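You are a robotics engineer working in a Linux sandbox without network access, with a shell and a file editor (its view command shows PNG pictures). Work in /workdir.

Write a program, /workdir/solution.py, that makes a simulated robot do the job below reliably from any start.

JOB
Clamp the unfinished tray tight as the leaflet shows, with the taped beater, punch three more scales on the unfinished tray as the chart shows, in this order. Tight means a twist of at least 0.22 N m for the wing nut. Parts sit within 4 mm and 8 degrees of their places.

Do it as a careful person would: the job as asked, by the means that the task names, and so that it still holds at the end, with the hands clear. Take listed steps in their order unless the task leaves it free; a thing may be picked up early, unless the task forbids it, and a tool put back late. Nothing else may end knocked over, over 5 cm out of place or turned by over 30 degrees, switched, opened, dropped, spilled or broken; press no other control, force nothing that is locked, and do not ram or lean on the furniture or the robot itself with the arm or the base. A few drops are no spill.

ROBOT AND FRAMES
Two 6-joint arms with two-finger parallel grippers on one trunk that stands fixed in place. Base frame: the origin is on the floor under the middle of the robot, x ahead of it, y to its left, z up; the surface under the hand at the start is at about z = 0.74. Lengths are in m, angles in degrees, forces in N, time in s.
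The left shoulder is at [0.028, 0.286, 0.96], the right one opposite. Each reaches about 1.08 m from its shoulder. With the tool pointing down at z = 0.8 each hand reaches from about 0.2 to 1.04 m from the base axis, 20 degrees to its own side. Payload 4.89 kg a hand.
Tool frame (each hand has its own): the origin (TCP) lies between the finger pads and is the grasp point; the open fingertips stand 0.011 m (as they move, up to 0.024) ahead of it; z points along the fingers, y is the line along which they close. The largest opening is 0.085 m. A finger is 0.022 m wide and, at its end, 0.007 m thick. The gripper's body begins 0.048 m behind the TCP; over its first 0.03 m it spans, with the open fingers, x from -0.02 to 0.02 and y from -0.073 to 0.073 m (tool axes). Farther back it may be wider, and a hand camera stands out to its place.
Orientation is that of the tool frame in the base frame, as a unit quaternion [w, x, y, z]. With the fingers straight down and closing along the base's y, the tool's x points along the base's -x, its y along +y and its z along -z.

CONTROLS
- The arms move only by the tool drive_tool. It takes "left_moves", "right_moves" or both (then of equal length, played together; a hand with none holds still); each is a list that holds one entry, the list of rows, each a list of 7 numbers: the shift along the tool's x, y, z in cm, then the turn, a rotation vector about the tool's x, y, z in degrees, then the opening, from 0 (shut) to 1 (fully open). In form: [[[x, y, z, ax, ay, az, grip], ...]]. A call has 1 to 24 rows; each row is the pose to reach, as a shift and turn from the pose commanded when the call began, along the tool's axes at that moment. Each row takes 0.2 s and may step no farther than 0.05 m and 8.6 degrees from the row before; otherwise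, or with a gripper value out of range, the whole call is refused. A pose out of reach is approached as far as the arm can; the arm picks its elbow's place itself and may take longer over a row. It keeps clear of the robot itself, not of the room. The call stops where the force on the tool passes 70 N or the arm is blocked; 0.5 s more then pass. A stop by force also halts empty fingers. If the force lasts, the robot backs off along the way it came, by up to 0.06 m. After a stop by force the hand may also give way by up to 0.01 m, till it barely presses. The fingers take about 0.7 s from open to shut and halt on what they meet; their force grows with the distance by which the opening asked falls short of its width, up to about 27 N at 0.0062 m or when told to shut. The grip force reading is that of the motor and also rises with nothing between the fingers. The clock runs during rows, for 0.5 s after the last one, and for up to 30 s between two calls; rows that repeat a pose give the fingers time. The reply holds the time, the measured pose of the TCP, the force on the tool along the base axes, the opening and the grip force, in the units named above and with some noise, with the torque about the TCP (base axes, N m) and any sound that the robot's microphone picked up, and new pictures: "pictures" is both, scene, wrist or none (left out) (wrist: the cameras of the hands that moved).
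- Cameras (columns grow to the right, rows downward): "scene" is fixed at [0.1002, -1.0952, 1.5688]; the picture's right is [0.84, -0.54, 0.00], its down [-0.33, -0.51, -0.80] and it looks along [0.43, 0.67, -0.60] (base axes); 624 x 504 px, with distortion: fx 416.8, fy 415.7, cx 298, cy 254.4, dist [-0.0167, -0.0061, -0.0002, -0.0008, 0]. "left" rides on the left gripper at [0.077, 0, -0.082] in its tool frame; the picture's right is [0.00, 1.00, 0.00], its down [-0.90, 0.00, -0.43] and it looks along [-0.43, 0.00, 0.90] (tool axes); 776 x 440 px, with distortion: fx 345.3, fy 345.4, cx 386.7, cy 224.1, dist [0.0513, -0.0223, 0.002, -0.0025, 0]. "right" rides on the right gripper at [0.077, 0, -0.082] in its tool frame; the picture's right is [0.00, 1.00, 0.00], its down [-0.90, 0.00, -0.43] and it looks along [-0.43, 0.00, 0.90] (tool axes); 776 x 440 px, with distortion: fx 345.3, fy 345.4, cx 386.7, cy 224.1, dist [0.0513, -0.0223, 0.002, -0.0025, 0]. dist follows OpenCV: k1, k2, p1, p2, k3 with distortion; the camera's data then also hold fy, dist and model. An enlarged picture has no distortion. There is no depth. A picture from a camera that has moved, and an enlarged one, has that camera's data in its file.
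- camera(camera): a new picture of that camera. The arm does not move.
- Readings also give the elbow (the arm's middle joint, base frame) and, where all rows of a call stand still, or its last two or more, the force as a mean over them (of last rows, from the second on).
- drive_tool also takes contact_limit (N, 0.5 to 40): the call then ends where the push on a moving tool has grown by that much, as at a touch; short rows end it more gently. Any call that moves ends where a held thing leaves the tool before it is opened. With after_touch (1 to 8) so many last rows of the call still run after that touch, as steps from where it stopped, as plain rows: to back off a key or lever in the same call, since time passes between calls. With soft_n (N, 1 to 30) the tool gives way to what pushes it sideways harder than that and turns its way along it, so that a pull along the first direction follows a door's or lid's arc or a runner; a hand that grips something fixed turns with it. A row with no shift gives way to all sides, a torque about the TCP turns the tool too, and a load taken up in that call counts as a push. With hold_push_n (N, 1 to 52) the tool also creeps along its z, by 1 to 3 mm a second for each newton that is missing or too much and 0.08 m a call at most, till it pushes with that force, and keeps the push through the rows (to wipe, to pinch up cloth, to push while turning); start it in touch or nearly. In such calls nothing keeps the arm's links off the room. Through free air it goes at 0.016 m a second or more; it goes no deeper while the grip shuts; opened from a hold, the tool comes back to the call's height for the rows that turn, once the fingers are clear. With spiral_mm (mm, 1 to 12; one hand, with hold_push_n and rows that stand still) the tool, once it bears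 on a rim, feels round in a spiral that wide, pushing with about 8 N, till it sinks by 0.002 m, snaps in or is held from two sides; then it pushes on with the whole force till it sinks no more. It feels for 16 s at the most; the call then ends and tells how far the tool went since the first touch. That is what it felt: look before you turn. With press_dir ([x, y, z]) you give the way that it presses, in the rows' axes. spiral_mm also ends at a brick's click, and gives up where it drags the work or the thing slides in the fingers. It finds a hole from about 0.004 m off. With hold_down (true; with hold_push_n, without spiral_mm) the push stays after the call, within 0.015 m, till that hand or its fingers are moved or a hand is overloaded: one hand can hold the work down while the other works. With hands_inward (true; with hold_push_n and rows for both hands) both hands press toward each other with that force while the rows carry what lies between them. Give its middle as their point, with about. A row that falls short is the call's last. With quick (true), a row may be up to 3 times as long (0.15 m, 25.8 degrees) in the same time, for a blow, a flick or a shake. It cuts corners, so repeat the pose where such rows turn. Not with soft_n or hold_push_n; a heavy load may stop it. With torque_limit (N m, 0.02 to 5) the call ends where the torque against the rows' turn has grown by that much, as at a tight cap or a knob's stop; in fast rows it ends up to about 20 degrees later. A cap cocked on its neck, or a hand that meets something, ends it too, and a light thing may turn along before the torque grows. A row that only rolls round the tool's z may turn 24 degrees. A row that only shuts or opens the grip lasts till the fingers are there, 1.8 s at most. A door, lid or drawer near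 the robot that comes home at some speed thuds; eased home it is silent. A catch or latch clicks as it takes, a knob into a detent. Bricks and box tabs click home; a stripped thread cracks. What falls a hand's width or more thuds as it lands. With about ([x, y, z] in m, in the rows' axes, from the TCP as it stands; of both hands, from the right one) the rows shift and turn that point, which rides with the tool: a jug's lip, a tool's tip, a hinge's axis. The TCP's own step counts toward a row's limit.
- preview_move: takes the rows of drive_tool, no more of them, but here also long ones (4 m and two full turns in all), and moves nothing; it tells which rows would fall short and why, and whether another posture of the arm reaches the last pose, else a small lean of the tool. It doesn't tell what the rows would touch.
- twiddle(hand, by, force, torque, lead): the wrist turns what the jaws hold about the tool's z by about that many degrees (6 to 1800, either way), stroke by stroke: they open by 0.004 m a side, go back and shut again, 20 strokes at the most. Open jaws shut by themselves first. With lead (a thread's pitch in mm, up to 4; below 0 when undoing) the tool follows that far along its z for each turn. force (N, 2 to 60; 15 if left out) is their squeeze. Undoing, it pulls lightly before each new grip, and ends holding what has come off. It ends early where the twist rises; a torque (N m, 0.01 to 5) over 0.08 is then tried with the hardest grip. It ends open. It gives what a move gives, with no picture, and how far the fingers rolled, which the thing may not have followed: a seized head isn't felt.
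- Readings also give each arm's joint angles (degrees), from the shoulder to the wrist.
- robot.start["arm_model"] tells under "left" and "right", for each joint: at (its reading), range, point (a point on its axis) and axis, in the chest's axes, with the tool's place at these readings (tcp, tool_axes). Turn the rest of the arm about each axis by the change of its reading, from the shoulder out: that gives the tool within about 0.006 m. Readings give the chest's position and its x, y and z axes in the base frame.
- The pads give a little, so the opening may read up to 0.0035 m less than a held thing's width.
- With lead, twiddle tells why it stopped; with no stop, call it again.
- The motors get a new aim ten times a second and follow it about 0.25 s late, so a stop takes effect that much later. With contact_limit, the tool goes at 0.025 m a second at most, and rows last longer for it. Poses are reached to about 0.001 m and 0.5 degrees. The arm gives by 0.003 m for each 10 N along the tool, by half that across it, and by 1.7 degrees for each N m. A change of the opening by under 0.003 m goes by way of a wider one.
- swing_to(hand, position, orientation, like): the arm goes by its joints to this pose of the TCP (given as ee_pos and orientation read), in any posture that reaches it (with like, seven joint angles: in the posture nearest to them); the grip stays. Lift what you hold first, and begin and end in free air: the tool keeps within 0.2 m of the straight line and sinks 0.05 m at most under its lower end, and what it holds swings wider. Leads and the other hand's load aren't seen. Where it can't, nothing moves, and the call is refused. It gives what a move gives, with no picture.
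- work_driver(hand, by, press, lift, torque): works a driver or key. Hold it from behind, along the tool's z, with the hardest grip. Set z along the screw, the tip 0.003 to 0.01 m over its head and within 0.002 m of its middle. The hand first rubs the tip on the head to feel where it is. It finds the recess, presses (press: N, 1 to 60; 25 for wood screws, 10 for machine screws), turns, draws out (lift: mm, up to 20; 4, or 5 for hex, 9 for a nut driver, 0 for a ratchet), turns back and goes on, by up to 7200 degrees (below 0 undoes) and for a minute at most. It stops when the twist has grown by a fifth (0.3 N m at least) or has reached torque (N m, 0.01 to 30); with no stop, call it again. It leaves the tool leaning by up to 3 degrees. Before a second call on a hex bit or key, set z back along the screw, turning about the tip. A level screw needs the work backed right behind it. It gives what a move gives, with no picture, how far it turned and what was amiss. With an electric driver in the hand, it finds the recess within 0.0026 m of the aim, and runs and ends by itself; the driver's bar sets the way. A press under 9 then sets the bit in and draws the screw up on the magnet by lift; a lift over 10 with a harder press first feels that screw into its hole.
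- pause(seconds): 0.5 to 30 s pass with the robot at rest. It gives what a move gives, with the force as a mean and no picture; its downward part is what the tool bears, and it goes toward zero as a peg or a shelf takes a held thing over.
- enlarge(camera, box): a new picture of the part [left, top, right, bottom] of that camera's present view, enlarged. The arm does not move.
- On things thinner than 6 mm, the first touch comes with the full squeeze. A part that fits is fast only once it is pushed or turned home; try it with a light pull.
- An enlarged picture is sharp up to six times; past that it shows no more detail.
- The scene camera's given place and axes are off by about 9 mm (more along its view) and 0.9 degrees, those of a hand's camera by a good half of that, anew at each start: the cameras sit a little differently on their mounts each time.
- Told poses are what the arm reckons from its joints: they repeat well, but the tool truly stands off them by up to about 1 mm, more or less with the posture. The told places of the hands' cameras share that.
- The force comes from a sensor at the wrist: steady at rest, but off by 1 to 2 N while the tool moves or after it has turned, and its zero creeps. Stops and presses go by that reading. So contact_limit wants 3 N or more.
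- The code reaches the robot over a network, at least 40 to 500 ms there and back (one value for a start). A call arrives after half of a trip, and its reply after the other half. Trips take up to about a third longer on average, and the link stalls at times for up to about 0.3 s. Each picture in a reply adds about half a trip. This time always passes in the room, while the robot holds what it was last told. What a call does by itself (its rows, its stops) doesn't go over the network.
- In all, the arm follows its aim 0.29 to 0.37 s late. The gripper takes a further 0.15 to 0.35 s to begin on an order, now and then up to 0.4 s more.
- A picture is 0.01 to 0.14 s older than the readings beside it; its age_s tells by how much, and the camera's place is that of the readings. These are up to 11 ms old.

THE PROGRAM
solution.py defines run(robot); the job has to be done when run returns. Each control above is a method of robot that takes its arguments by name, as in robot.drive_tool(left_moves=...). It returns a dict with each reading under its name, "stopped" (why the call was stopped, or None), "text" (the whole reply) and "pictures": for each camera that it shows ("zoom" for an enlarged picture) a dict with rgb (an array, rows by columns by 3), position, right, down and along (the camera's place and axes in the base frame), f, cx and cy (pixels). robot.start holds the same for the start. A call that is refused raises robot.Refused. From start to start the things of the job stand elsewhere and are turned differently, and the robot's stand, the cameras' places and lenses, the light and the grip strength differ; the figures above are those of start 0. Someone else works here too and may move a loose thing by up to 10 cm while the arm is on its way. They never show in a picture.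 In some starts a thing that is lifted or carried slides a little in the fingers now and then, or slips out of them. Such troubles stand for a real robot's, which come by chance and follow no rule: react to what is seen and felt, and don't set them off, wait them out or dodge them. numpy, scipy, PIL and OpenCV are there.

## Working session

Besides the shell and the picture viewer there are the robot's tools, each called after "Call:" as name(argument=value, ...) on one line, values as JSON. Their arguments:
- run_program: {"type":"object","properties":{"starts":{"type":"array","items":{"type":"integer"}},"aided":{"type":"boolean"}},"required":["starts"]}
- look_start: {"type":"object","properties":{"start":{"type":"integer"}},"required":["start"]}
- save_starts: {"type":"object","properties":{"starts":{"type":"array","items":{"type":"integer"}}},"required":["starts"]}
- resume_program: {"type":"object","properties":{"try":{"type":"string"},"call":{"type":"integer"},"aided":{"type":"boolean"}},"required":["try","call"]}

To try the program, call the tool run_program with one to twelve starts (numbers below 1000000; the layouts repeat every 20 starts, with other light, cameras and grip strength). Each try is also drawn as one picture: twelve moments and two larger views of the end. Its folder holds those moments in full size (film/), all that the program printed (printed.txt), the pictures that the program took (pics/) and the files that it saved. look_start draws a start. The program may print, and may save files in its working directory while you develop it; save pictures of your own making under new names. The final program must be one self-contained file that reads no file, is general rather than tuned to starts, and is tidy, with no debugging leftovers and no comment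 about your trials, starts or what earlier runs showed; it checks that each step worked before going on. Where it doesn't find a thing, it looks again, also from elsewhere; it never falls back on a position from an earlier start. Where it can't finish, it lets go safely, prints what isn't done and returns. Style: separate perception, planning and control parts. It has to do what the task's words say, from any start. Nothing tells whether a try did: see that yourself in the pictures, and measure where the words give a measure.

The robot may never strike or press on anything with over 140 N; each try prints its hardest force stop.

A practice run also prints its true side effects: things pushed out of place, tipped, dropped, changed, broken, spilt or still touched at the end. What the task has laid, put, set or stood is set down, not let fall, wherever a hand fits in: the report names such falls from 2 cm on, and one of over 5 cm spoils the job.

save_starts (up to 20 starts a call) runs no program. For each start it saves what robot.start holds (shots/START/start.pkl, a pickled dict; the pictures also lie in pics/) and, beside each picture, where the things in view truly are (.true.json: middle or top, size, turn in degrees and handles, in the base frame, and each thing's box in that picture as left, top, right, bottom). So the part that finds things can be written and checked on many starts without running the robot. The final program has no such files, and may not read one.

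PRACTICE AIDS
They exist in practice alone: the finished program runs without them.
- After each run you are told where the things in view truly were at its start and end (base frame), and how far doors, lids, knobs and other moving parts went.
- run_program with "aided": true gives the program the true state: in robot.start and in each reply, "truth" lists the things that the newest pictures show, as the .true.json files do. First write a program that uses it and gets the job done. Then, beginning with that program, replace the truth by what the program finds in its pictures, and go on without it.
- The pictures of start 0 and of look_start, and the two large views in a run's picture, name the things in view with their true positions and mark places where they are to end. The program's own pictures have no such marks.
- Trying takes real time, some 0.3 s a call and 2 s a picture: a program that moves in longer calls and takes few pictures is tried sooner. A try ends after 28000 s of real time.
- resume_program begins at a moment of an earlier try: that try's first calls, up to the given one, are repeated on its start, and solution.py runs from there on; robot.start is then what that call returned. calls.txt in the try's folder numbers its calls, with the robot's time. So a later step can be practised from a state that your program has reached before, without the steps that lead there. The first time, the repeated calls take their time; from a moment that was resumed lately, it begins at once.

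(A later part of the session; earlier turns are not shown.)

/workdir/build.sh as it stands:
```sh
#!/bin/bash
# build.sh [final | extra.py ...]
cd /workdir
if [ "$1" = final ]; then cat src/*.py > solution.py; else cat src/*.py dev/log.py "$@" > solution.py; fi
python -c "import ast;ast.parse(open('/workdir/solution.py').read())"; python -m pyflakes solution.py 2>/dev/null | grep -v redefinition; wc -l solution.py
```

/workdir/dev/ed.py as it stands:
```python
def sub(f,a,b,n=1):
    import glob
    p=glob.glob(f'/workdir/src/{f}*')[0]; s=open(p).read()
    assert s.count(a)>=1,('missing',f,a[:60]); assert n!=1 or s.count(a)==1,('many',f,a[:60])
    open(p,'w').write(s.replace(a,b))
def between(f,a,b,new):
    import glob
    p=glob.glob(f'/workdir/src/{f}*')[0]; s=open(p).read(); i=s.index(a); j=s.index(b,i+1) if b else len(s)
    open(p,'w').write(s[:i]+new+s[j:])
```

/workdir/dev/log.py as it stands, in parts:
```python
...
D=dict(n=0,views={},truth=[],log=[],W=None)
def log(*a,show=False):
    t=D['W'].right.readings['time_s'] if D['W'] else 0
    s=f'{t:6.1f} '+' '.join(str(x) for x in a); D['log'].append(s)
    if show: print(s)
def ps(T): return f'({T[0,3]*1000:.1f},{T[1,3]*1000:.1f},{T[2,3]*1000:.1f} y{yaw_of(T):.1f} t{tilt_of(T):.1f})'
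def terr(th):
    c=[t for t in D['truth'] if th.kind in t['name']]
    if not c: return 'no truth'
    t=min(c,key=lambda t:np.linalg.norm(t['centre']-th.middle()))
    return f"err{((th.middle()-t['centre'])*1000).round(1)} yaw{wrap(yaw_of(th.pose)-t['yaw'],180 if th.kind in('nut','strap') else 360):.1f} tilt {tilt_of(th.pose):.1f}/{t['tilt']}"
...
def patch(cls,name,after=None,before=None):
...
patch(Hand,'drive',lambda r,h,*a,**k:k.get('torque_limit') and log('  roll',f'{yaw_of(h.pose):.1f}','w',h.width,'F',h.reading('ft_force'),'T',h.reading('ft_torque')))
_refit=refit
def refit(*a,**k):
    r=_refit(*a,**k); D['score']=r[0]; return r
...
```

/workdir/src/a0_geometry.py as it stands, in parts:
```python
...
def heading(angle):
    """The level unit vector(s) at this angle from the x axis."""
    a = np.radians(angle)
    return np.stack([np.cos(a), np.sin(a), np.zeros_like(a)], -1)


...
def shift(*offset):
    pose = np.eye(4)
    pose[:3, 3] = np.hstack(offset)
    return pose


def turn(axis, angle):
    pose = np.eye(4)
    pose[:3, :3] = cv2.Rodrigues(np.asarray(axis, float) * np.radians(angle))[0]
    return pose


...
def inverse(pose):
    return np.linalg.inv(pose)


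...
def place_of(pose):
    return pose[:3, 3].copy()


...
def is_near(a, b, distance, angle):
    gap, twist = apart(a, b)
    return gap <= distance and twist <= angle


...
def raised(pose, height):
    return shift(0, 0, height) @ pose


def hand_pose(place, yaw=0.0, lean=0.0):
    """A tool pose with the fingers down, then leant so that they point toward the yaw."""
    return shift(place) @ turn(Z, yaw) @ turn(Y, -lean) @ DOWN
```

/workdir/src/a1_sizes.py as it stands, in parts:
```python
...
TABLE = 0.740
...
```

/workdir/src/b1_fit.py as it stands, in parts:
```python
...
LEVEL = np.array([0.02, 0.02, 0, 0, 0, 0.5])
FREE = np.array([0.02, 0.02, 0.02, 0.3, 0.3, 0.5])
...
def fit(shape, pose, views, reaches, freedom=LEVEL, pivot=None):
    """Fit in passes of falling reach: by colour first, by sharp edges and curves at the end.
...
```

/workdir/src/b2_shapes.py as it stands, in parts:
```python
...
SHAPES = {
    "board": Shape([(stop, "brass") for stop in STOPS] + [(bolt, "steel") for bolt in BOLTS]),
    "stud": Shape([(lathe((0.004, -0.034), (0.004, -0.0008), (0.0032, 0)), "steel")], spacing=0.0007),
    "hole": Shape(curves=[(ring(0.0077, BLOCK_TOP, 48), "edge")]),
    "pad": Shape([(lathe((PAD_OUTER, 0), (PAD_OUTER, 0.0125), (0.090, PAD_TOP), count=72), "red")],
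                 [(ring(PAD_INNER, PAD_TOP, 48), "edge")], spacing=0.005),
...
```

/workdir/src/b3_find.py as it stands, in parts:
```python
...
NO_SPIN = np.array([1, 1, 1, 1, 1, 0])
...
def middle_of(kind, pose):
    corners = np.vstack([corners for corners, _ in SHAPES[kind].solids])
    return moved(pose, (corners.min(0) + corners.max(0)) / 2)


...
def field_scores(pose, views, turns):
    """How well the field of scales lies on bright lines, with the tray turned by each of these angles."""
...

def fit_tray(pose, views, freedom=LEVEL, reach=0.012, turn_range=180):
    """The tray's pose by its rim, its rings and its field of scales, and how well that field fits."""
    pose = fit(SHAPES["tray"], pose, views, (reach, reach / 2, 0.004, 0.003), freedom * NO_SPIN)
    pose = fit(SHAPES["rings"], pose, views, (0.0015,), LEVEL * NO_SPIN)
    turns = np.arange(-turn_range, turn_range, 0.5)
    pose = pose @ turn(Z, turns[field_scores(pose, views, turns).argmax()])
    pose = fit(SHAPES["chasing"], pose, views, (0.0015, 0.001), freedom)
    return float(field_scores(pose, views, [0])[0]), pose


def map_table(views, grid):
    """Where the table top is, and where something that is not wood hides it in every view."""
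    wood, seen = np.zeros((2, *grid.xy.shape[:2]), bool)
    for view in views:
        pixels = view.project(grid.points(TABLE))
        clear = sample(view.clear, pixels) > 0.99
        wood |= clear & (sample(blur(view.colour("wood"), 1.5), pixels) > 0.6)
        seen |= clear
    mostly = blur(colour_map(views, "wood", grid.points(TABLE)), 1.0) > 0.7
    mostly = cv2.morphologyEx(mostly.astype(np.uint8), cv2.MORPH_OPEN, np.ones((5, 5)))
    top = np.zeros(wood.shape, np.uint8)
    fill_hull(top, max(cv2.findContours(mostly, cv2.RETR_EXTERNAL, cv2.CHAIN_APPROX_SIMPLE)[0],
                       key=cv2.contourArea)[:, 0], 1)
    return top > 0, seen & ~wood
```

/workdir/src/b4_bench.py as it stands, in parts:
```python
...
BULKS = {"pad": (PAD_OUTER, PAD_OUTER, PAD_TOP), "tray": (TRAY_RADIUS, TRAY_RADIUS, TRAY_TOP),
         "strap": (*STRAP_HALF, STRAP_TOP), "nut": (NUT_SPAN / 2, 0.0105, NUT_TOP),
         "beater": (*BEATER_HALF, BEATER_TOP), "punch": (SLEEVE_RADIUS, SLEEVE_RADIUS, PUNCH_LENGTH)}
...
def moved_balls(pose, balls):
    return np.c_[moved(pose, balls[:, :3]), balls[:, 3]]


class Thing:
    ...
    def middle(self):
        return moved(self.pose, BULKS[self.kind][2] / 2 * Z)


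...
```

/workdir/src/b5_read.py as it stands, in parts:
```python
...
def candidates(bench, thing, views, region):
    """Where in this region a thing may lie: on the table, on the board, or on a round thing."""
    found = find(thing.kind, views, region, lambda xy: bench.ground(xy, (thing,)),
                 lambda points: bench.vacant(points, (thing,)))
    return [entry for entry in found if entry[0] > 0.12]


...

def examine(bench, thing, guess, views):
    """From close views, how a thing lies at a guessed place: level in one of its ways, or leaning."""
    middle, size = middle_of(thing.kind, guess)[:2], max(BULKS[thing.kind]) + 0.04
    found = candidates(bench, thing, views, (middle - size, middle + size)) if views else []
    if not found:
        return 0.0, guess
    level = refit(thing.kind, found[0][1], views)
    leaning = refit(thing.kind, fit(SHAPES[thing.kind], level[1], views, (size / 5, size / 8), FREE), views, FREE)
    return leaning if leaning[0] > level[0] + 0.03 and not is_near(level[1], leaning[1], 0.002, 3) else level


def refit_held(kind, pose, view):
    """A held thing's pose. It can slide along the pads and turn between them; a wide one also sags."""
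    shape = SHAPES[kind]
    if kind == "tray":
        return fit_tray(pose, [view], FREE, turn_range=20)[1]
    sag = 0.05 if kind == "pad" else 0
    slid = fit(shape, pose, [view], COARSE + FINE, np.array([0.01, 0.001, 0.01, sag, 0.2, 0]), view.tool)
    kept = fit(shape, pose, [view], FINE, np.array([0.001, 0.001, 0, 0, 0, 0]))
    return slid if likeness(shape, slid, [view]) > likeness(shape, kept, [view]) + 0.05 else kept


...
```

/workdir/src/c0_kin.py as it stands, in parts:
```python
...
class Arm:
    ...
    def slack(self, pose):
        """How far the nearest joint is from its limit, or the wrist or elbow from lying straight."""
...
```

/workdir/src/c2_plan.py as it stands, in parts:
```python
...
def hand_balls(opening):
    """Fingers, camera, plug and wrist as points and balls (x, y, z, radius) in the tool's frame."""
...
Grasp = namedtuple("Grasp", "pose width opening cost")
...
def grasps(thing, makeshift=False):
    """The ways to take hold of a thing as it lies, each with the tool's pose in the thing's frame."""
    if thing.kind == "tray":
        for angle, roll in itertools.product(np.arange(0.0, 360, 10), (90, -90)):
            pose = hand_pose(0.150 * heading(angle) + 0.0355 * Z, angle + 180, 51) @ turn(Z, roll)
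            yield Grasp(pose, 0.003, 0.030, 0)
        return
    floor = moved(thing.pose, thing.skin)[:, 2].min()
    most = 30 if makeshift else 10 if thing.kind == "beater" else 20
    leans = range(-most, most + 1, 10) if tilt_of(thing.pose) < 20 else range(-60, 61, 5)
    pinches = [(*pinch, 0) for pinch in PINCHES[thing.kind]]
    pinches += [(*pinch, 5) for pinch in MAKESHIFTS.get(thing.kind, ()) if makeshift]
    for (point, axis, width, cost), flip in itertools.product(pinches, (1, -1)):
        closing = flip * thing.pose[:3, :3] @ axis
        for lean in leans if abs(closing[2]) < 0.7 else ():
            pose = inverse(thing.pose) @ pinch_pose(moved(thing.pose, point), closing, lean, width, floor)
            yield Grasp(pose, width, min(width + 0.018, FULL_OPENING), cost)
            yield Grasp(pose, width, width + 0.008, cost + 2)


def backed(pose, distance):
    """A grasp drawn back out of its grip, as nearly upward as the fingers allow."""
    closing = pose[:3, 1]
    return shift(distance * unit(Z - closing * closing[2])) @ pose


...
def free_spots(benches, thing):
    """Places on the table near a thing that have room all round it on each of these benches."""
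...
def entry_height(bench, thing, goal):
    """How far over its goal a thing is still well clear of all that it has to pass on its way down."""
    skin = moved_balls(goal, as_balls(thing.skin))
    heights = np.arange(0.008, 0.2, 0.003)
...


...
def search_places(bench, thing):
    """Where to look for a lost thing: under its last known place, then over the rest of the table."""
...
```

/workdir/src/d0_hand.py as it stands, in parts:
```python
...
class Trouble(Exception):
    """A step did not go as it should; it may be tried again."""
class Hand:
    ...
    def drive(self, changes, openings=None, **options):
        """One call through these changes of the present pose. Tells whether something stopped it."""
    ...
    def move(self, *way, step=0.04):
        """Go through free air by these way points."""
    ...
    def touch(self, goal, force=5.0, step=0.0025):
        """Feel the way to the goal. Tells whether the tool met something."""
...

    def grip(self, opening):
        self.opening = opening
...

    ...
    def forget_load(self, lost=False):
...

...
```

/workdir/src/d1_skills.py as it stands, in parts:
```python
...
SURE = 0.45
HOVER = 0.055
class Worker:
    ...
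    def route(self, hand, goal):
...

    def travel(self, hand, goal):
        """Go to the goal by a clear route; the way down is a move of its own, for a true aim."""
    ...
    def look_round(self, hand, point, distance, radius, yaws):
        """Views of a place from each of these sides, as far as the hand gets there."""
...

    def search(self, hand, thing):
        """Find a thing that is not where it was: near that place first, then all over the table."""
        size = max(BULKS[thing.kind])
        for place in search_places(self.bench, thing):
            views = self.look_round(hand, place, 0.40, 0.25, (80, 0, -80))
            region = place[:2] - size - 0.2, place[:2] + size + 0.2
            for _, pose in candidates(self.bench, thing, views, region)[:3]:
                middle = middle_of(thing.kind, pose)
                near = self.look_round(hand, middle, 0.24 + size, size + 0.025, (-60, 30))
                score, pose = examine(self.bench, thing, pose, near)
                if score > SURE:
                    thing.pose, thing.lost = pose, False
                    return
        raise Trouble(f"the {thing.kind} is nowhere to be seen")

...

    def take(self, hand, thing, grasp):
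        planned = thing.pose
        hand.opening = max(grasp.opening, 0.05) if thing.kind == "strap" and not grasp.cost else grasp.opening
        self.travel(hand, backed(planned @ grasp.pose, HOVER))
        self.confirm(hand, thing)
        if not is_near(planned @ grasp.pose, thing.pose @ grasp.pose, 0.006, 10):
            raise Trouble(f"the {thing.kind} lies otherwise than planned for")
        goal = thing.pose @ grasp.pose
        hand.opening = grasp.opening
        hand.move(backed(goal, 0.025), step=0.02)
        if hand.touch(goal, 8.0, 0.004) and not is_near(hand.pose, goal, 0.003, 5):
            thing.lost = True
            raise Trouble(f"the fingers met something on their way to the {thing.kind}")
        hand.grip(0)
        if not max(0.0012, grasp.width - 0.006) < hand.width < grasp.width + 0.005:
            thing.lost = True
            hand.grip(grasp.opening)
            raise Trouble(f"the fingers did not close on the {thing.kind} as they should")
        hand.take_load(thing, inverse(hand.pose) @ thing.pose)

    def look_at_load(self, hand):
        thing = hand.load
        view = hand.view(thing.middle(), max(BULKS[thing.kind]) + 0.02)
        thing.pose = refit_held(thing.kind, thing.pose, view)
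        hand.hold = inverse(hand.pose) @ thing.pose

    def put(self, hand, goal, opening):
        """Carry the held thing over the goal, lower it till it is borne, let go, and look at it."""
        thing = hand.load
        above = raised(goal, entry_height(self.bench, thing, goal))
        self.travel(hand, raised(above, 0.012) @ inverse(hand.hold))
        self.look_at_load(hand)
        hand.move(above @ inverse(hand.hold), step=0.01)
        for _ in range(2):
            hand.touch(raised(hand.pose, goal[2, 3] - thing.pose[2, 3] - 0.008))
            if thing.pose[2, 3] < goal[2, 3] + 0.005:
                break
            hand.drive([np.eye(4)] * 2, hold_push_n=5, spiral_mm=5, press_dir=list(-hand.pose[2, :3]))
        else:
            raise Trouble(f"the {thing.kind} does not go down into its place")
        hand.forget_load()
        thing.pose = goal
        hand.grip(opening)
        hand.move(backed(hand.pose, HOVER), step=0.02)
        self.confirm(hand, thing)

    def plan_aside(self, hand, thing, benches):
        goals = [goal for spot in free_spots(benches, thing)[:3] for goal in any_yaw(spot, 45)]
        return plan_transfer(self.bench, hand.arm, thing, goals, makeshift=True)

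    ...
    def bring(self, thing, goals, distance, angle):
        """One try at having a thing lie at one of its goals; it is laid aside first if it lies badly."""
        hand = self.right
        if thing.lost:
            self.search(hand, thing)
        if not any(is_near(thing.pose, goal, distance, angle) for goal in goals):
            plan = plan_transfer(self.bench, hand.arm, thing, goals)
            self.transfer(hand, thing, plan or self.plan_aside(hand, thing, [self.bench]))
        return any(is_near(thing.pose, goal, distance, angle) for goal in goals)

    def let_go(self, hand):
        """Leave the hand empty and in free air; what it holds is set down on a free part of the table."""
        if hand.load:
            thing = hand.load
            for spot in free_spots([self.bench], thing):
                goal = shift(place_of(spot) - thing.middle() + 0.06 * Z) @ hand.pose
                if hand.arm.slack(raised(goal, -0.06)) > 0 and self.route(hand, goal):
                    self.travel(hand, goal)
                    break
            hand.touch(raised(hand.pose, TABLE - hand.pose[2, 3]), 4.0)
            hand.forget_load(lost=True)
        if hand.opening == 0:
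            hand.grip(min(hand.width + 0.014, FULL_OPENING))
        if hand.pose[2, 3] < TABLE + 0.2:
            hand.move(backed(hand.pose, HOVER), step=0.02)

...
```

```bash
cd /workdir; ls -d runs/038* ; cat runs/038_start*/log.txt | grep -i "tray" | cut -c1-170 | head -40; cat dev/t7.py
```

```text
runs/038_start20
runs/038_start28
  41.6 survey None punch(638.2,28.9,748.0 y-0.1 t0.0) tray(705.8,-603.4,740.0 y170.6 t0.0) pad(689.7,-206.1,740.0 y0.4 t0.0) beater(527.4,134.2,740.0 y-2.9 t0.0) strap(31
 144.2  confirm 63 tray 0.75 (705.7,-603.8,740.0 y170.7 t0.0) err[-0.3 -0.8  0. ] yaw0.7 tilt 0.0/0 
 150.1 take 66 tray (577.2,-680.3,776.0 y120.7 t129.2) w 0.0029 cost 0 
 160.0  load 70 tray slid [ 1.7 -0.8  1.6] 18.2 err[-72.1 -45.2  59.7] yaw48.9 tilt 4.0/24
 182.8 put 75 (455.5,-130.0,784.0 y-90.0 t0.0) !the tray does not go down into its place
 209.6 search 88 tray (510.7,-559.2,743.4 y-132.4 t1.4) err[-0.  -0.6  1.4] yaw0.6 tilt 1.4/1 
 217.3  confirm 91 tray 0.76 (511.0,-558.4,743.4 y-132.5 t1.4) err[0.3 0.2 1.4] yaw0.5 tilt 1.4/1 
 223.1 take 94 tray (568.5,-420.7,780.7 y157.9 t130.2) w 0.0036 cost 0 
 231.4  load 98 tray slid [ 4.8  2.6 -1.6] 3.9 err[-3.8  3.2  1.1] yaw-1.5 tilt 3.2/2
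 245.2  confirm 104 tray 0.69 (459.7,-130.7,784.0 y-88.8 t0.0) err[ 0.7 -0.7  0. ] yaw0.2 tilt 0.0/0 
 250.2  confirm 107 tray 0.67 (460.5,-130.3,784.0 y-88.8 t0.0) err[ 1.5 -0.3  0. ] yaw0.2 tilt 0.0/0 
 256.2 take 110 tray (329.4,-57.8,819.3 y-118.9 t129.2) w 0.0029 cost 0 
 259.4  load 113 tray slid [ 1.2 -1.5  2. ] 17.6 err[-8.8 -0.8 65. ] yaw19.6 tilt 3.0/18
 293.6 put 118 (455.5,-130.0,784.0 y-90.0 t0.0) !the tray does not go down into its place
 296.3 take 119 tray (359.8,-58.6,943.0 y-143.4 t125.7) w 0.0075 cost 0 !there is no clear way for the right hand
 386.6 search 161 tray (512.5,-120.5,789.5 y-69.0 t3.1) err[ 0.4 -0.5  1.5] yaw-0.0 tilt 3.1/3 
 391.4  confirm 163 tray 0.50 (520.5,-121.2,789.5 y-60.4 t3.1) err[ 8.4 -1.1  1.5] yaw8.6 tilt 3.1/3 
 391.4 take 163 tray (638.4,-264.5,866.9 y-138.7 t131.1) w 0.0304 cost 0 !the tray lies otherwise than planned for
 399.5  confirm 167 tray 0.48 (512.5,-116.0,789.5 y-64.7 t3.1) err[0.3 4.  1.5] yaw4.3 tilt 3.1/3 
 399.5 take 167 tray (372.9,5.9,851.9 y-130.3 t126.7) w 0.0304 cost 0 !the tray lies otherwise than planned for
 407.3  confirm 171 tray 0.47 (517.4,-121.2,789.5 y-71.7 t3.1) err[ 5.3 -1.2  1.5] yaw-2.7 tilt 3.1/3 
 407.3 take 171 tray (647.4,-249.7,866.9 y-134.6 t131.5) w 0.0304 cost 0 !the tray lies otherwise than planned for
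 411.3  confirm 174 tray 0.50 (520.6,-121.3,789.5 y-59.9 t3.1) err[ 8.4 -1.3  1.5] yaw9.1 tilt 3.1/3 
 411.3 take 174 tray (635.6,-270.1,866.0 y-141.4 t130.7) w 0.0304 cost 0 !the tray lies otherwise than planned for
  File "solution.py", line 1550, in lay_tray
    self.worker.persist(self.worker.bring, self.bench.one("tray"), [self.tray_seat], 0.002, 3)
  48.0 survey None punch(641.4,30.1,748.0 y-0.0 t0.0) tray(729.4,-612.6,740.0 y-92.1 t0.0) pad(694.7,-155.5,740.0 y0.2 t0.0) beater(524.1,150.6,740.0 y-8.0 t0.0) strap(30
 158.8  confirm 61 tray 0.50 (727.2,-615.1,740.0 y-96.6 t0.0) err[-1.8 -3.1  0. ] yaw-4.6 tilt 0.0/0 
 158.8 take 61 tray (564.7,-509.9,809.9 y-122.4 t128.8) w 0.0296 cost 0 !the tray lies otherwise than planned for
 166.1  confirm 65 tray 0.75 (730.2,-613.6,740.0 y-92.0 t0.0) err[ 1.2 -1.6  0. ] yaw-0.0 tilt 0.0/0 
 166.1 take 65 tray (682.8,-427.9,809.3 y-166.4 t129.0) w 0.0296 cost 0 !the tray lies otherwise than planned for
 173.6  confirm 69 tray 0.49 (726.6,-615.1,740.0 y-96.5 t0.0) err[-2.4 -3.1  0. ] yaw-4.5 tilt 0.0/0 
 173.6 take 69 tray (566.8,-512.0,809.2 y-121.8 t129.0) w 0.0296 cost 0 !the tray lies otherwise than planned for
 181.0  confirm 73 tray 0.75 (730.3,-613.7,740.0 y-92.0 t0.0) err[ 1.3 -1.7  0. ] yaw0.0 tilt 0.0/0 
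 181.0 take 73 tray (682.1,-428.2,809.6 y-166.5 t129.2) w 0.0296 cost 0 !the tray lies otherwise than planned for
 188.5  confirm 77 tray 0.51 (727.1,-614.2,740.0 y-96.9 t0.0) err[-1.9 -2.2  0. ] yaw-4.9 tilt 0.0/0 
 188.5 take 77 tray (566.4,-512.3,809.8 y-121.6 t129.0) w 0.0296 cost 0 !the tray lies otherwise than planned for
 196.0  confirm 81 tray 0.72 (730.5,-614.0,740.0 y-91.9 t0.0) err[ 1.5 -2.   0. ] yaw0.1 tilt 0.0/0 
 196.0 take 81 tray (683.7,-427.0,809.9 y-167.1 t128.9) w 0.0296 cost 0 !the tray lies otherwise than planned for
 203.4  confirm 85 tray 0.50 (726.8,-614.9,740.0 y-96.6 t0.0) err[-2.2 -2.9  0. ] yaw-4.6 tilt 0.0/0 
from lib import *
V=runviews(38,20)
print([V[n].opening for n in(70,98,113)])
mont([u8((V[n].rgb[220:440,270:510]/255)**.55*255) for n in(70,98,113)],3)
```

```bash
cd /workdir; grep -h "^d14\|^d7" runs/039_*/printed.txt | cut -c1-150
```

```text
d7  F32 w3.1 t1 | [-1  0  0] t2 w3.1 | [ 0  0 -1] t1 w3.1 | [0 1 0] t1 w3.1
d14  F35 w6.0 t1 | [0 0 0] t1 w6.5 | [-1 -1  0] t1 w6.5 | [0 0 1] t1 w6.0
d7  F32 w3.6 t1 | [0 0 0] t2 w3.6 | [-1  0 -1] t1 w3.6 | [0 0 0] t1 w3.1
d14  F36 w6.0 t1 | [0 0 0] t0 w6.0 | [0 0 1] t1 w6.5 | [0 0 1] t1 w6.0
d7  F38 w3.5 t1 | [ 0 -1  0] t2 w3.5 | [0 0 0] t1 w3.5 | [0 0 0] t2 w3.5
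d14  F41 w5.9 t1 | [ 0  1 -1] t1 w5.9 | [-1  4  0] t1 w5.3 | [-1  4  1] t2 w5.3
d7  F38 w3.2 t1 | [1 0 0] t2 w3.2 | [1 0 0] t1 w3.2 | [0 1 0] t1 w3.2
d14  F42 w5.9 t1 | [-1  0  1] t0 w5.9 | [0 0 0] t1 w5.9 | [-1  0  0] t1 w5.9
d7  F31 w3.6 t2 | [-1 -1  0] t2 w3.6 | [-1 -1  0] t2 w3.6 | [0 1 2] t3 w2.8
d14  F35 w6.0 t1 | [0 0 0] t1 w6.4 | [1 0 0] t1 w6.4 | [0 1 0] t2 w6.0
d7  F32 w3.6 t0 | [  1 -18  33] t7 w5.6 | [  1 -20  33] t7 w5.6 | [  1 -21  34] t8 w6.0
d14  F34 w5.6 t0 | [ 0 -1 -1] t0 w5.6 | [1 0 0] t0 w5.6 | [0 0 0] t1 w5.6
d7  F32 w2.9 t2 | [ 0  0 -1] t2 w2.9 | [0 0 0] t2 w2.9 | [0 0 0] t2 w2.9
d14  F35 w5.5 t0 | [ 0  1 -1] t1 w5.5 | [ 1  0 -1] t0 w5.5 | [-1  0  0] t1 w5.5
d7  F32 w2.9 t2 | [-1  0  0] t3 w2.9 | [1 0 0] t2 w2.9 | [0 0 0] t2 w2.9
d14  F35 w5.9 t1 | [0 0 0] t0 w5.9 | [0 0 1] t0 w5.9 | [0 0 0] t1 w5.9
d7  F23 w3.6 t0 | [ 0 -1 -1] t1 w3.6 | [-1 -1  0] t1 w3.6 | [0 0 0] t1 w3.6
d14  F25 w6.0 t1 | [-1  0  1] t0 w6.0 | [-1  0  0] t1 w6.0 | [-1  0  0] t1 w6.0
d7  F23 w3.6 t2 | [0 0 0] t2 w3.6 | [-1  0  0] t2 w3.6 | [0 0 0] t2 w3.6
d14  F26 w6.0 t1 | [-1  0  0] t1 w6.0 | [-1 -1  0] t1 w6.0 | [-2  4  0] t2 w5.2
d7  F23 w4.0 t1 | [0 1 0] t1 w4.0 | [1 1 0] t1 w4.0 | [0 1 0] t1 w4.0
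d14  F25 w6.0 t1 | [-1  0  0] t1 w6.0 | [-1 -1  0] t1 w6.0 | [-1  0  1] t1 w6.0
d7  F23 w3.6 t1 | [0 1 0] t2 w3.6 | [0 0 1] t1 w3.6 | [1 1 0] t1 w3.6
d14  F26 w6.0 t1 | [ 1 -1  0] t1 w6.0 | [0 0 0] t1 w6.5 | [ 0 -1  0] t1 w6.0
d7  F37 w2.8 t1 | [1 1 1] t2 w2.8 | [1 0 1] t2 w2.8 | [0 0 1] t1 w2.8
d14  F41 w6.0 t1 | [-1  0  0] t0 w6.0 | [-1  0  0] t1 w6.0 | [-1 -1  0] t1 w6.0
d7  F37 w2.8 t2 | [ 0 -1 -1] t3 w2.8 | [0 0 0] t2 w2.8 | [ 0 -1 -1] t2 w2.8
d14  F42 w5.6 t1 | [ 0  0 -1] t1 w5.6 | [0 0 1] t0 w5.6 | [1 0 1] t1 w5.6
d7  F18 w3.6 t1 | [ 1 -7 13] t2 w5.1 | [ 1 -8 13] t3 w5.1 | [ 1 -9 14] t4 w5.7
d14  F21 w6.0 t1 | [ 0 -1  0] t1 w6.3 | [-3  1  1] t1 w6.0 | [-3  4  1] t1 w5.7
d7  F18 w3.9 t0 | [-1  0  0] t1 w3.6 | [ 1  1 -1] t1 w3.6 | [0 1 0] t0 w3.6
d14  F21 w6.0 t1 | [0 0 0] t1 w6.0 | [ 1 -1  0] t1 w6.0 | [-1  0  0] t1 w6.0
d7  F28 w3.9 t2 | [0 0 1] t2 w3.9 | [-2  3  5] t3 w2.7 | [-2  3  5] t2 w2.7
d7  F35 w4.0 t2 | [ 0 -1  0] t2 w4.0 | [0 0 0] t2 w4.0 | [1 0 0] t1 w4.0
d14  F39 w6.8 t1 | [0 0 0] t1 w6.8 | [0 0 0] t1 w6.8 | [0 0 1] t1 w6.8
d7  F35 w3.2 t2 | [-1 -1  0] t3 w3.2 | [0 0 1] t2 w3.2 | [0 0 0] t2 w3.2
d14  F38 w6.0 t1 | [ 0 -1  0] t1 w6.0 | [1 0 0] t1 w6.0 | [ 0  0 -1] t1 w6.0
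d7  F18 w3.6 t1 | [-1  1  0] t1 w3.6 | [ 0  1 -1] t2 w3.6 | [0 1 0] t1 w3.2
d14  F22 w6.5 t1 | [-1  0  0] t1 w6.5 | [0 0 0] t1 w6.5 | [-1  0  1] t1 w6.5
d7  F18 w3.6 t1 | [ 0  0 -1] t2 w3.6 | [ 0  1 -1] t1 w3.6 | [-1  1 -1] t1 w3.2
d14  F22 w6.5 t1 | [0 0 1] t0 w6.5 | [ 1 -1  1] t1 w6.5 | [0 0 1] t1 w6.0
```

```bash
cd /workdir/dev; cat > e.py <<'EOF'
from ed import *
sub('c2','''            pose = hand_pose(0.150 * heading(angle) + 0.0355 * Z, angle + 180, 51) @ turn(Z, roll)
            yield Grasp(pose, 0.003, 0.030, 0)
''','''            rim = hand_pose(0.150 * heading(angle) + 0.0355 * Z, angle + 180, 58) @ turn(Z, roll)
            yield Grasp(rim @ shift(0, 0, 0.014), 0.006, 0.019, 0)
''')
between('b3','def fit_tray','def map_table','''def settle_tray(pose, views, freedom=LEVEL):
    """From a pose that is nearly right: how well the field of scales fits, and the pose where it does."""
    pose = fit(SHAPES["chasing"], pose, views, (0.0015, 0.001), freedom)
    return float(field_scores(pose, views, [0])[0]), pose


def fit_tray(pose, views, freedom=LEVEL, turn_range=180):
    """The same from a rough pose: by the rim first, then by the rings, then by the field."""
    pose = fit(SHAPES["tray"], pose, views, (0.012, 0.006, 0.004, 0.003), freedom * NO_SPIN)
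    pose = fit(SHAPES["rings"], pose, views, (0.0015,), LEVEL * NO_SPIN)
    turns = np.arange(-turn_range, turn_range, 0.5)
    return settle_tray(pose @ turn(Z, turns[field_scores(pose, views, turns).argmax()]), views, freedom)


''')
sub('b5','''def examine(''','''def recheck(kind, pose, view):
    """The same from a hand that is about to grasp. It sees the tray too flatly to measure it anew."""
    return (settle_tray(pose, [view])[0], pose) if kind == "tray" else refit(kind, pose, [view])


def examine(''')
sub('b5','''        return fit_tray(pose, [view], FREE, turn_range=20)[1]
''','''        score, slid = fit_tray(pose, [view], FREE, turn_range=20)
        return slid if score > settle_tray(pose, [view], FREE)[0] + 0.15 else pose
''')
between('d1','    def search(','    def take(','''    def inspect(self, hand, thing, guess):
        """Look from two sides whether a thing lies about here, and take in its exact pose if so."""
        size = max(BULKS[thing.kind])
        views = self.look_round(hand, middle_of(thing.kind, guess), 0.24 + size, size + 0.025, (-60, 30))
        score, pose = examine(self.bench, thing, guess, views)
        thing.lost = score < SURE
        if not thing.lost:
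            thing.pose = pose

    def search(self, hand, thing):
        """Find a thing that is not where it was: near that place first, then all over the table."""
        size = max(BULKS[thing.kind])
        for place in search_places(self.bench, thing):
            views = self.look_round(hand, place, 0.40, 0.25, (80, 0, -80))
            region = place[:2] - size - 0.2, place[:2] + size + 0.2
            for _, pose in candidates(self.bench, thing, views, region)[:3]:
                self.inspect(hand, thing, pose)
                if not thing.lost:
                    return
        raise Trouble(f"the {thing.kind} is nowhere to be seen")

    def confirm(self, hand, thing):
        """Look from where the hand is that a thing lies as believed, and take in its exact pose."""
        view = hand.view(thing.middle(), max(BULKS[thing.kind]) + 0.025)
        score, pose = recheck(thing.kind, thing.pose, view)
        if score < SURE:
            thing.lost = True
            raise Trouble(f"the {thing.kind} is no longer where it was")
        thing.pose = pose

''')
between('d1','    def put(','    def plan_aside','''    def lower(self, hand, goal):
        """Lower the held thing till it is borne. A part that stops on its stud's end feels for it."""
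        thing = hand.load
        for feel in (False, True) if thing.kind in ("strap", "nut") else (False,):
            if feel:
                hand.drive([np.eye(4)] * 2, hold_push_n=5, spiral_mm=5, press_dir=list(-hand.pose[2, :3]))
            hand.touch(raised(hand.pose, goal[2, 3] - thing.pose[2, 3] - 0.008))
            if thing.pose[2, 3] < goal[2, 3] + 0.005:
                return
        raise Trouble(f"the {thing.kind} does not go down into its place")

    def put(self, hand, goal, opening):
        """Carry the held thing over the goal, set it down, let go, and look at it."""
        thing = hand.load
        above = raised(goal, entry_height(self.bench, thing, goal))
        self.travel(hand, raised(above, 0.012) @ inverse(hand.hold))
        self.look_at_load(hand)
        hand.move(above @ inverse(hand.hold), step=0.01)
        self.lower(hand, goal)
        hand.forget_load()
        thing.pose = goal
        hand.grip(opening)
        hand.move(backed(hand.pose, HOVER), step=0.02)
        if thing.kind == "tray":
            self.inspect(hand, thing, goal)
        else:
            self.confirm(hand, thing)

''')
sub('d1','''        return any(is_near(thing.pose, goal, distance, angle) for goal in goals)

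    def let_go''','''        return not thing.lost and any(is_near(thing.pose, goal, distance, angle) for goal in goals)

    def let_go''')
between('d1','''            thing = hand.load
            for spot in free_spots''','''        if hand.opening == 0:''','''            thing = hand.load
            droop = 0.6 * max(BULKS[thing.kind])
            thing.pose = raised(thing.pose, -droop)
            hand.hold = inverse(hand.pose) @ thing.pose
            for spot in free_spots([self.bench], thing):
                goal = shift(place_of(spot) - thing.middle() + 0.05 * Z) @ hand.pose
                if hand.arm.slack(raised(goal, -0.05 - droop)) > 0 and self.route(hand, goal):
                    self.travel(hand, goal)
                    break
            hand.touch(raised(hand.pose, TABLE - hand.pose[2, 3]), 8.0)
            hand.forget_load(lost=True)
''')
EOF
python e.py; sed -i 's/^_refit=refit/_refit=recheck/; s/^def refit(/def recheck(/' log.py
cat >> log.py <<'EOF'
patch(Worker,'inspect',lambda r,w,h,t,g:log(' inspect',D['n'],t.kind,f'{D.get("score",0):.2f}','LOST' if t.lost else ps(t.pose),terr(t),r or ''))
_examine=examine
def examine(*a,**k):
    r=_examine(*a,**k); D['score']=r[0]; return r
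EOF
export OMP_NUM_THREADS=1; time python t8.py
```

```text
0 | pad l0 | *strap l0 c5 | tray NONE 0s | strap l0 | strap l0 | nut l0 c2 | nut l20  d10| *beater l17 c5 r5 | beater l0 c2 
1 | pad l0 | *strap l0 | *strap l10 | *nut l10 c5 | tray NONE 0s | strap l0 | strap l0 | nut l0 | nut l0 | beater l0 
2 | pad l0 | *strap l0 c5 r5 | *nut l0 c5 | tray NONE 0s | strap l0 | strap l0 | nut l10 | nut l10  d20| *beater l17 c5 r6 | beater l0 
3 | pad l0 | *strap l0 | *nut l0 | tray NONE 0s | strap l0 | strap l0 | nut l0 | nut l0 | beater l0 c2 
4 | pad l0 | *strap l10 | *strap l0 c5 | tray NONE 0s | strap l0 | strap l0 | nut l0 | nut l10 r5  d10| *beater l0 c5 | beater l10 c2 r5 
5 | pad l0 | *strap l0 | tray NONE 0s | strap l0 | strap l0 c2 | nut l0 c2 | nut l0 | beater l0 
6 | pad l0 | *strap l10 c5 | *strap l20 c5 | tray NONE 0s | strap l0 | strap l10 | nut l0 | nut l0 | beater l0 
7 | pad l0 | *strap l0 | *strap l0 | tray NONE 0s | strap l0 | strap l0 | nut l0 | nut l0  d10| *beater l14 c7 r4 | beater l10 c2 
8 | pad l0 | *strap l0 c2 | tray NONE 0s | strap l0 | strap l10 | nut l0 | nut l0 | beater l10 
9 | pad l0 | *nut l0 | tray NONE 0s | strap l0 c2 | strap l10 | nut l0 | nut l0  d10| *beater l0 c7 r5 | beater l10 r5 
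10 | pad l0 | *strap l0 | *strap l10 | *nut l0 | tray NONE 0s | strap l0 | strap l0 | nut l0 | nut l0  d10| *beater l0 c7 | beater l0 c2 r5 
11 | pad l0 | *strap l10 c5 | tray NONE 0s | strap l10 | strap l0 | nut l0 | nut l0 | beater l0 c2 
12 | pad l0 | *strap l0 | *strap l10 c2 r5 | *nut l0 | tray NONE 0s | strap l0 | strap l0 | nut l0 | nut l0 r6 | beater l0 
13 | pad l0 | *strap l0 | tray NONE 0s | strap l0 | strap l10 | nut l0 c2 r4 | nut l0 | beater l0 
14 | pad l0 | *nut l0 c5 | *nut l10 c5 | tray NONE 0s | strap l20 | strap l20 c2 | nut l0 | nut l0 | beater l10 c2 
15 | pad l0 | tray NONE 0s | strap l0 c2 r4 | strap l0 | nut l10 | nut l0  d20| *beater l0 c5 | beater l10 
16 | pad l0 | *strap l0 c5 | tray NONE 0s | strap l0 | strap l20 | nut l0 | nut l10 c2 | beater l0 
17 | pad l0 | *strap l0 | *strap l0 c2 | *nut l20 c5 | tray NONE 0s | strap l0 | strap l0 | nut l0 | nut l0 | beater l10 r5 
18 | pad l0 | *nut l0 c5 | *nut l0 | tray NONE 0s | strap l0 | strap l0 | nut l0 | nut l0 | beater l0 
19 | pad l0 | *strap l0 | tray NONE 0s | strap l10 c2 | strap l0 | nut l0 | nut l20 | beater l0 c2 
real	0m50.633s
user	1m35.207s
sys	0m0.367s
```

```bash
cd /workdir/dev; cat > t7.py <<'EOF'
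from lib import *
for lean,d,op in((58,.014,.019),(58,.014,.015),(56,.014,.016),(54,.014,.016),(52,.014,.016),(51,0,.03)):
    P=hand_pose(0.150*heading(0)+0.0355*Z,180,lean)@turn(Z,90)@shift(0,0,d)
    b=hand_balls(op); w=moved_balls(P,b); z=w[:,2]-w[:,3]; i=np.argsort(z)[:12:4]
    print(lean,d,op,[(b[k,:3].round(3),round(z[k]*1000,1)) for k in i])
EOF
python t7.py
```

```text
58 0.014 0.019 [(array([-0.011, -0.023,  0.018]), np.float64(-1.1)), (array([-0.004, -0.025,  0.013]), np.float64(-0.3)), (array([ 0.004, -0.018,  0.024]), np.float64(0.4))]
58 0.014 0.015 [(array([ 0.011, -0.021,  0.018]), np.float64(0.6)), (array([ 0.004, -0.023,  0.013]), np.float64(1.4)), (array([ 0.004, -0.016,  0.024]), np.float64(2.1))]
56 0.014 0.016 [(array([ 0.011, -0.022,  0.018]), np.float64(-0.4)), (array([-0.011, -0.024,  0.013]), np.float64(0.6)), (array([ 0.011, -0.016,  0.024]), np.float64(0.8))]
54 0.014 0.016 [(array([-0.004, -0.022,  0.018]), np.float64(-0.9)), (array([ 0.004, -0.016,  0.024]), np.float64(0.1)), (array([ 0.011, -0.024,  0.013]), np.float64(0.3))]
52 0.014 0.016 [(array([ 0.011, -0.022,  0.018]), np.float64(-1.3)), (array([ 0.004, -0.016,  0.024]), np.float64(-0.7)), (array([ 0.011, -0.024,  0.013]), np.float64(0.0))]
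51 0 0.03 [(array([ 0.011, -0.028,  0.018]), np.float64(2.3)), (array([-0.011, -0.023,  0.024]), np.float64(2.8)), (array([ 0.004, -0.031,  0.013]), np.float64(3.7))]
```

```bash
cd /workdir/dev; cat > e.py <<'EOF'
from ed import *
sub('c2','0.0355 * Z, angle + 180, 58)','0.036 * Z, angle + 180, 58)')
sub('c2','shift(0, 0, 0.014), 0.006, 0.019, 0)','shift(0, 0, 0.0125), 0.006, 0.017, 0)')
EOF
python e.py; export OMP_NUM_THREADS=1; python t8.py | grep -o "^[0-9]*\|tray[^|]*" | paste - - | tr '\n' ';'; cd ..; ./build.sh
```

```text
0	tray az-140>-40 r4 ;1	tray az-115>-110 r4 ;2	tray az-59>120 r4 ;3	tray az-176>-70 r4 ;4	tray az77>70 r4 ;5	tray az88>120 r4 ;6	tray az-131>140 r4 ;7	tray az-133>-70 r4 ;8	tray az108>110 r4 ;9	tray az-114>-60 r4 ;10	tray az-125>-50 r4 ;11	tray az151>120 r4 ;12	tray az-115>-60 r4 ;13	tray az169>160 r4 ;14	tray az-140>-40 r4 ;15	tray az130>-40 r4 ;16	tray az160>-50 r4 ;17	tray az-131>-40 r4 ;18	tray az-81>110 r4 ;19	tray az-147>180 r4 ;1751 solution.py
```

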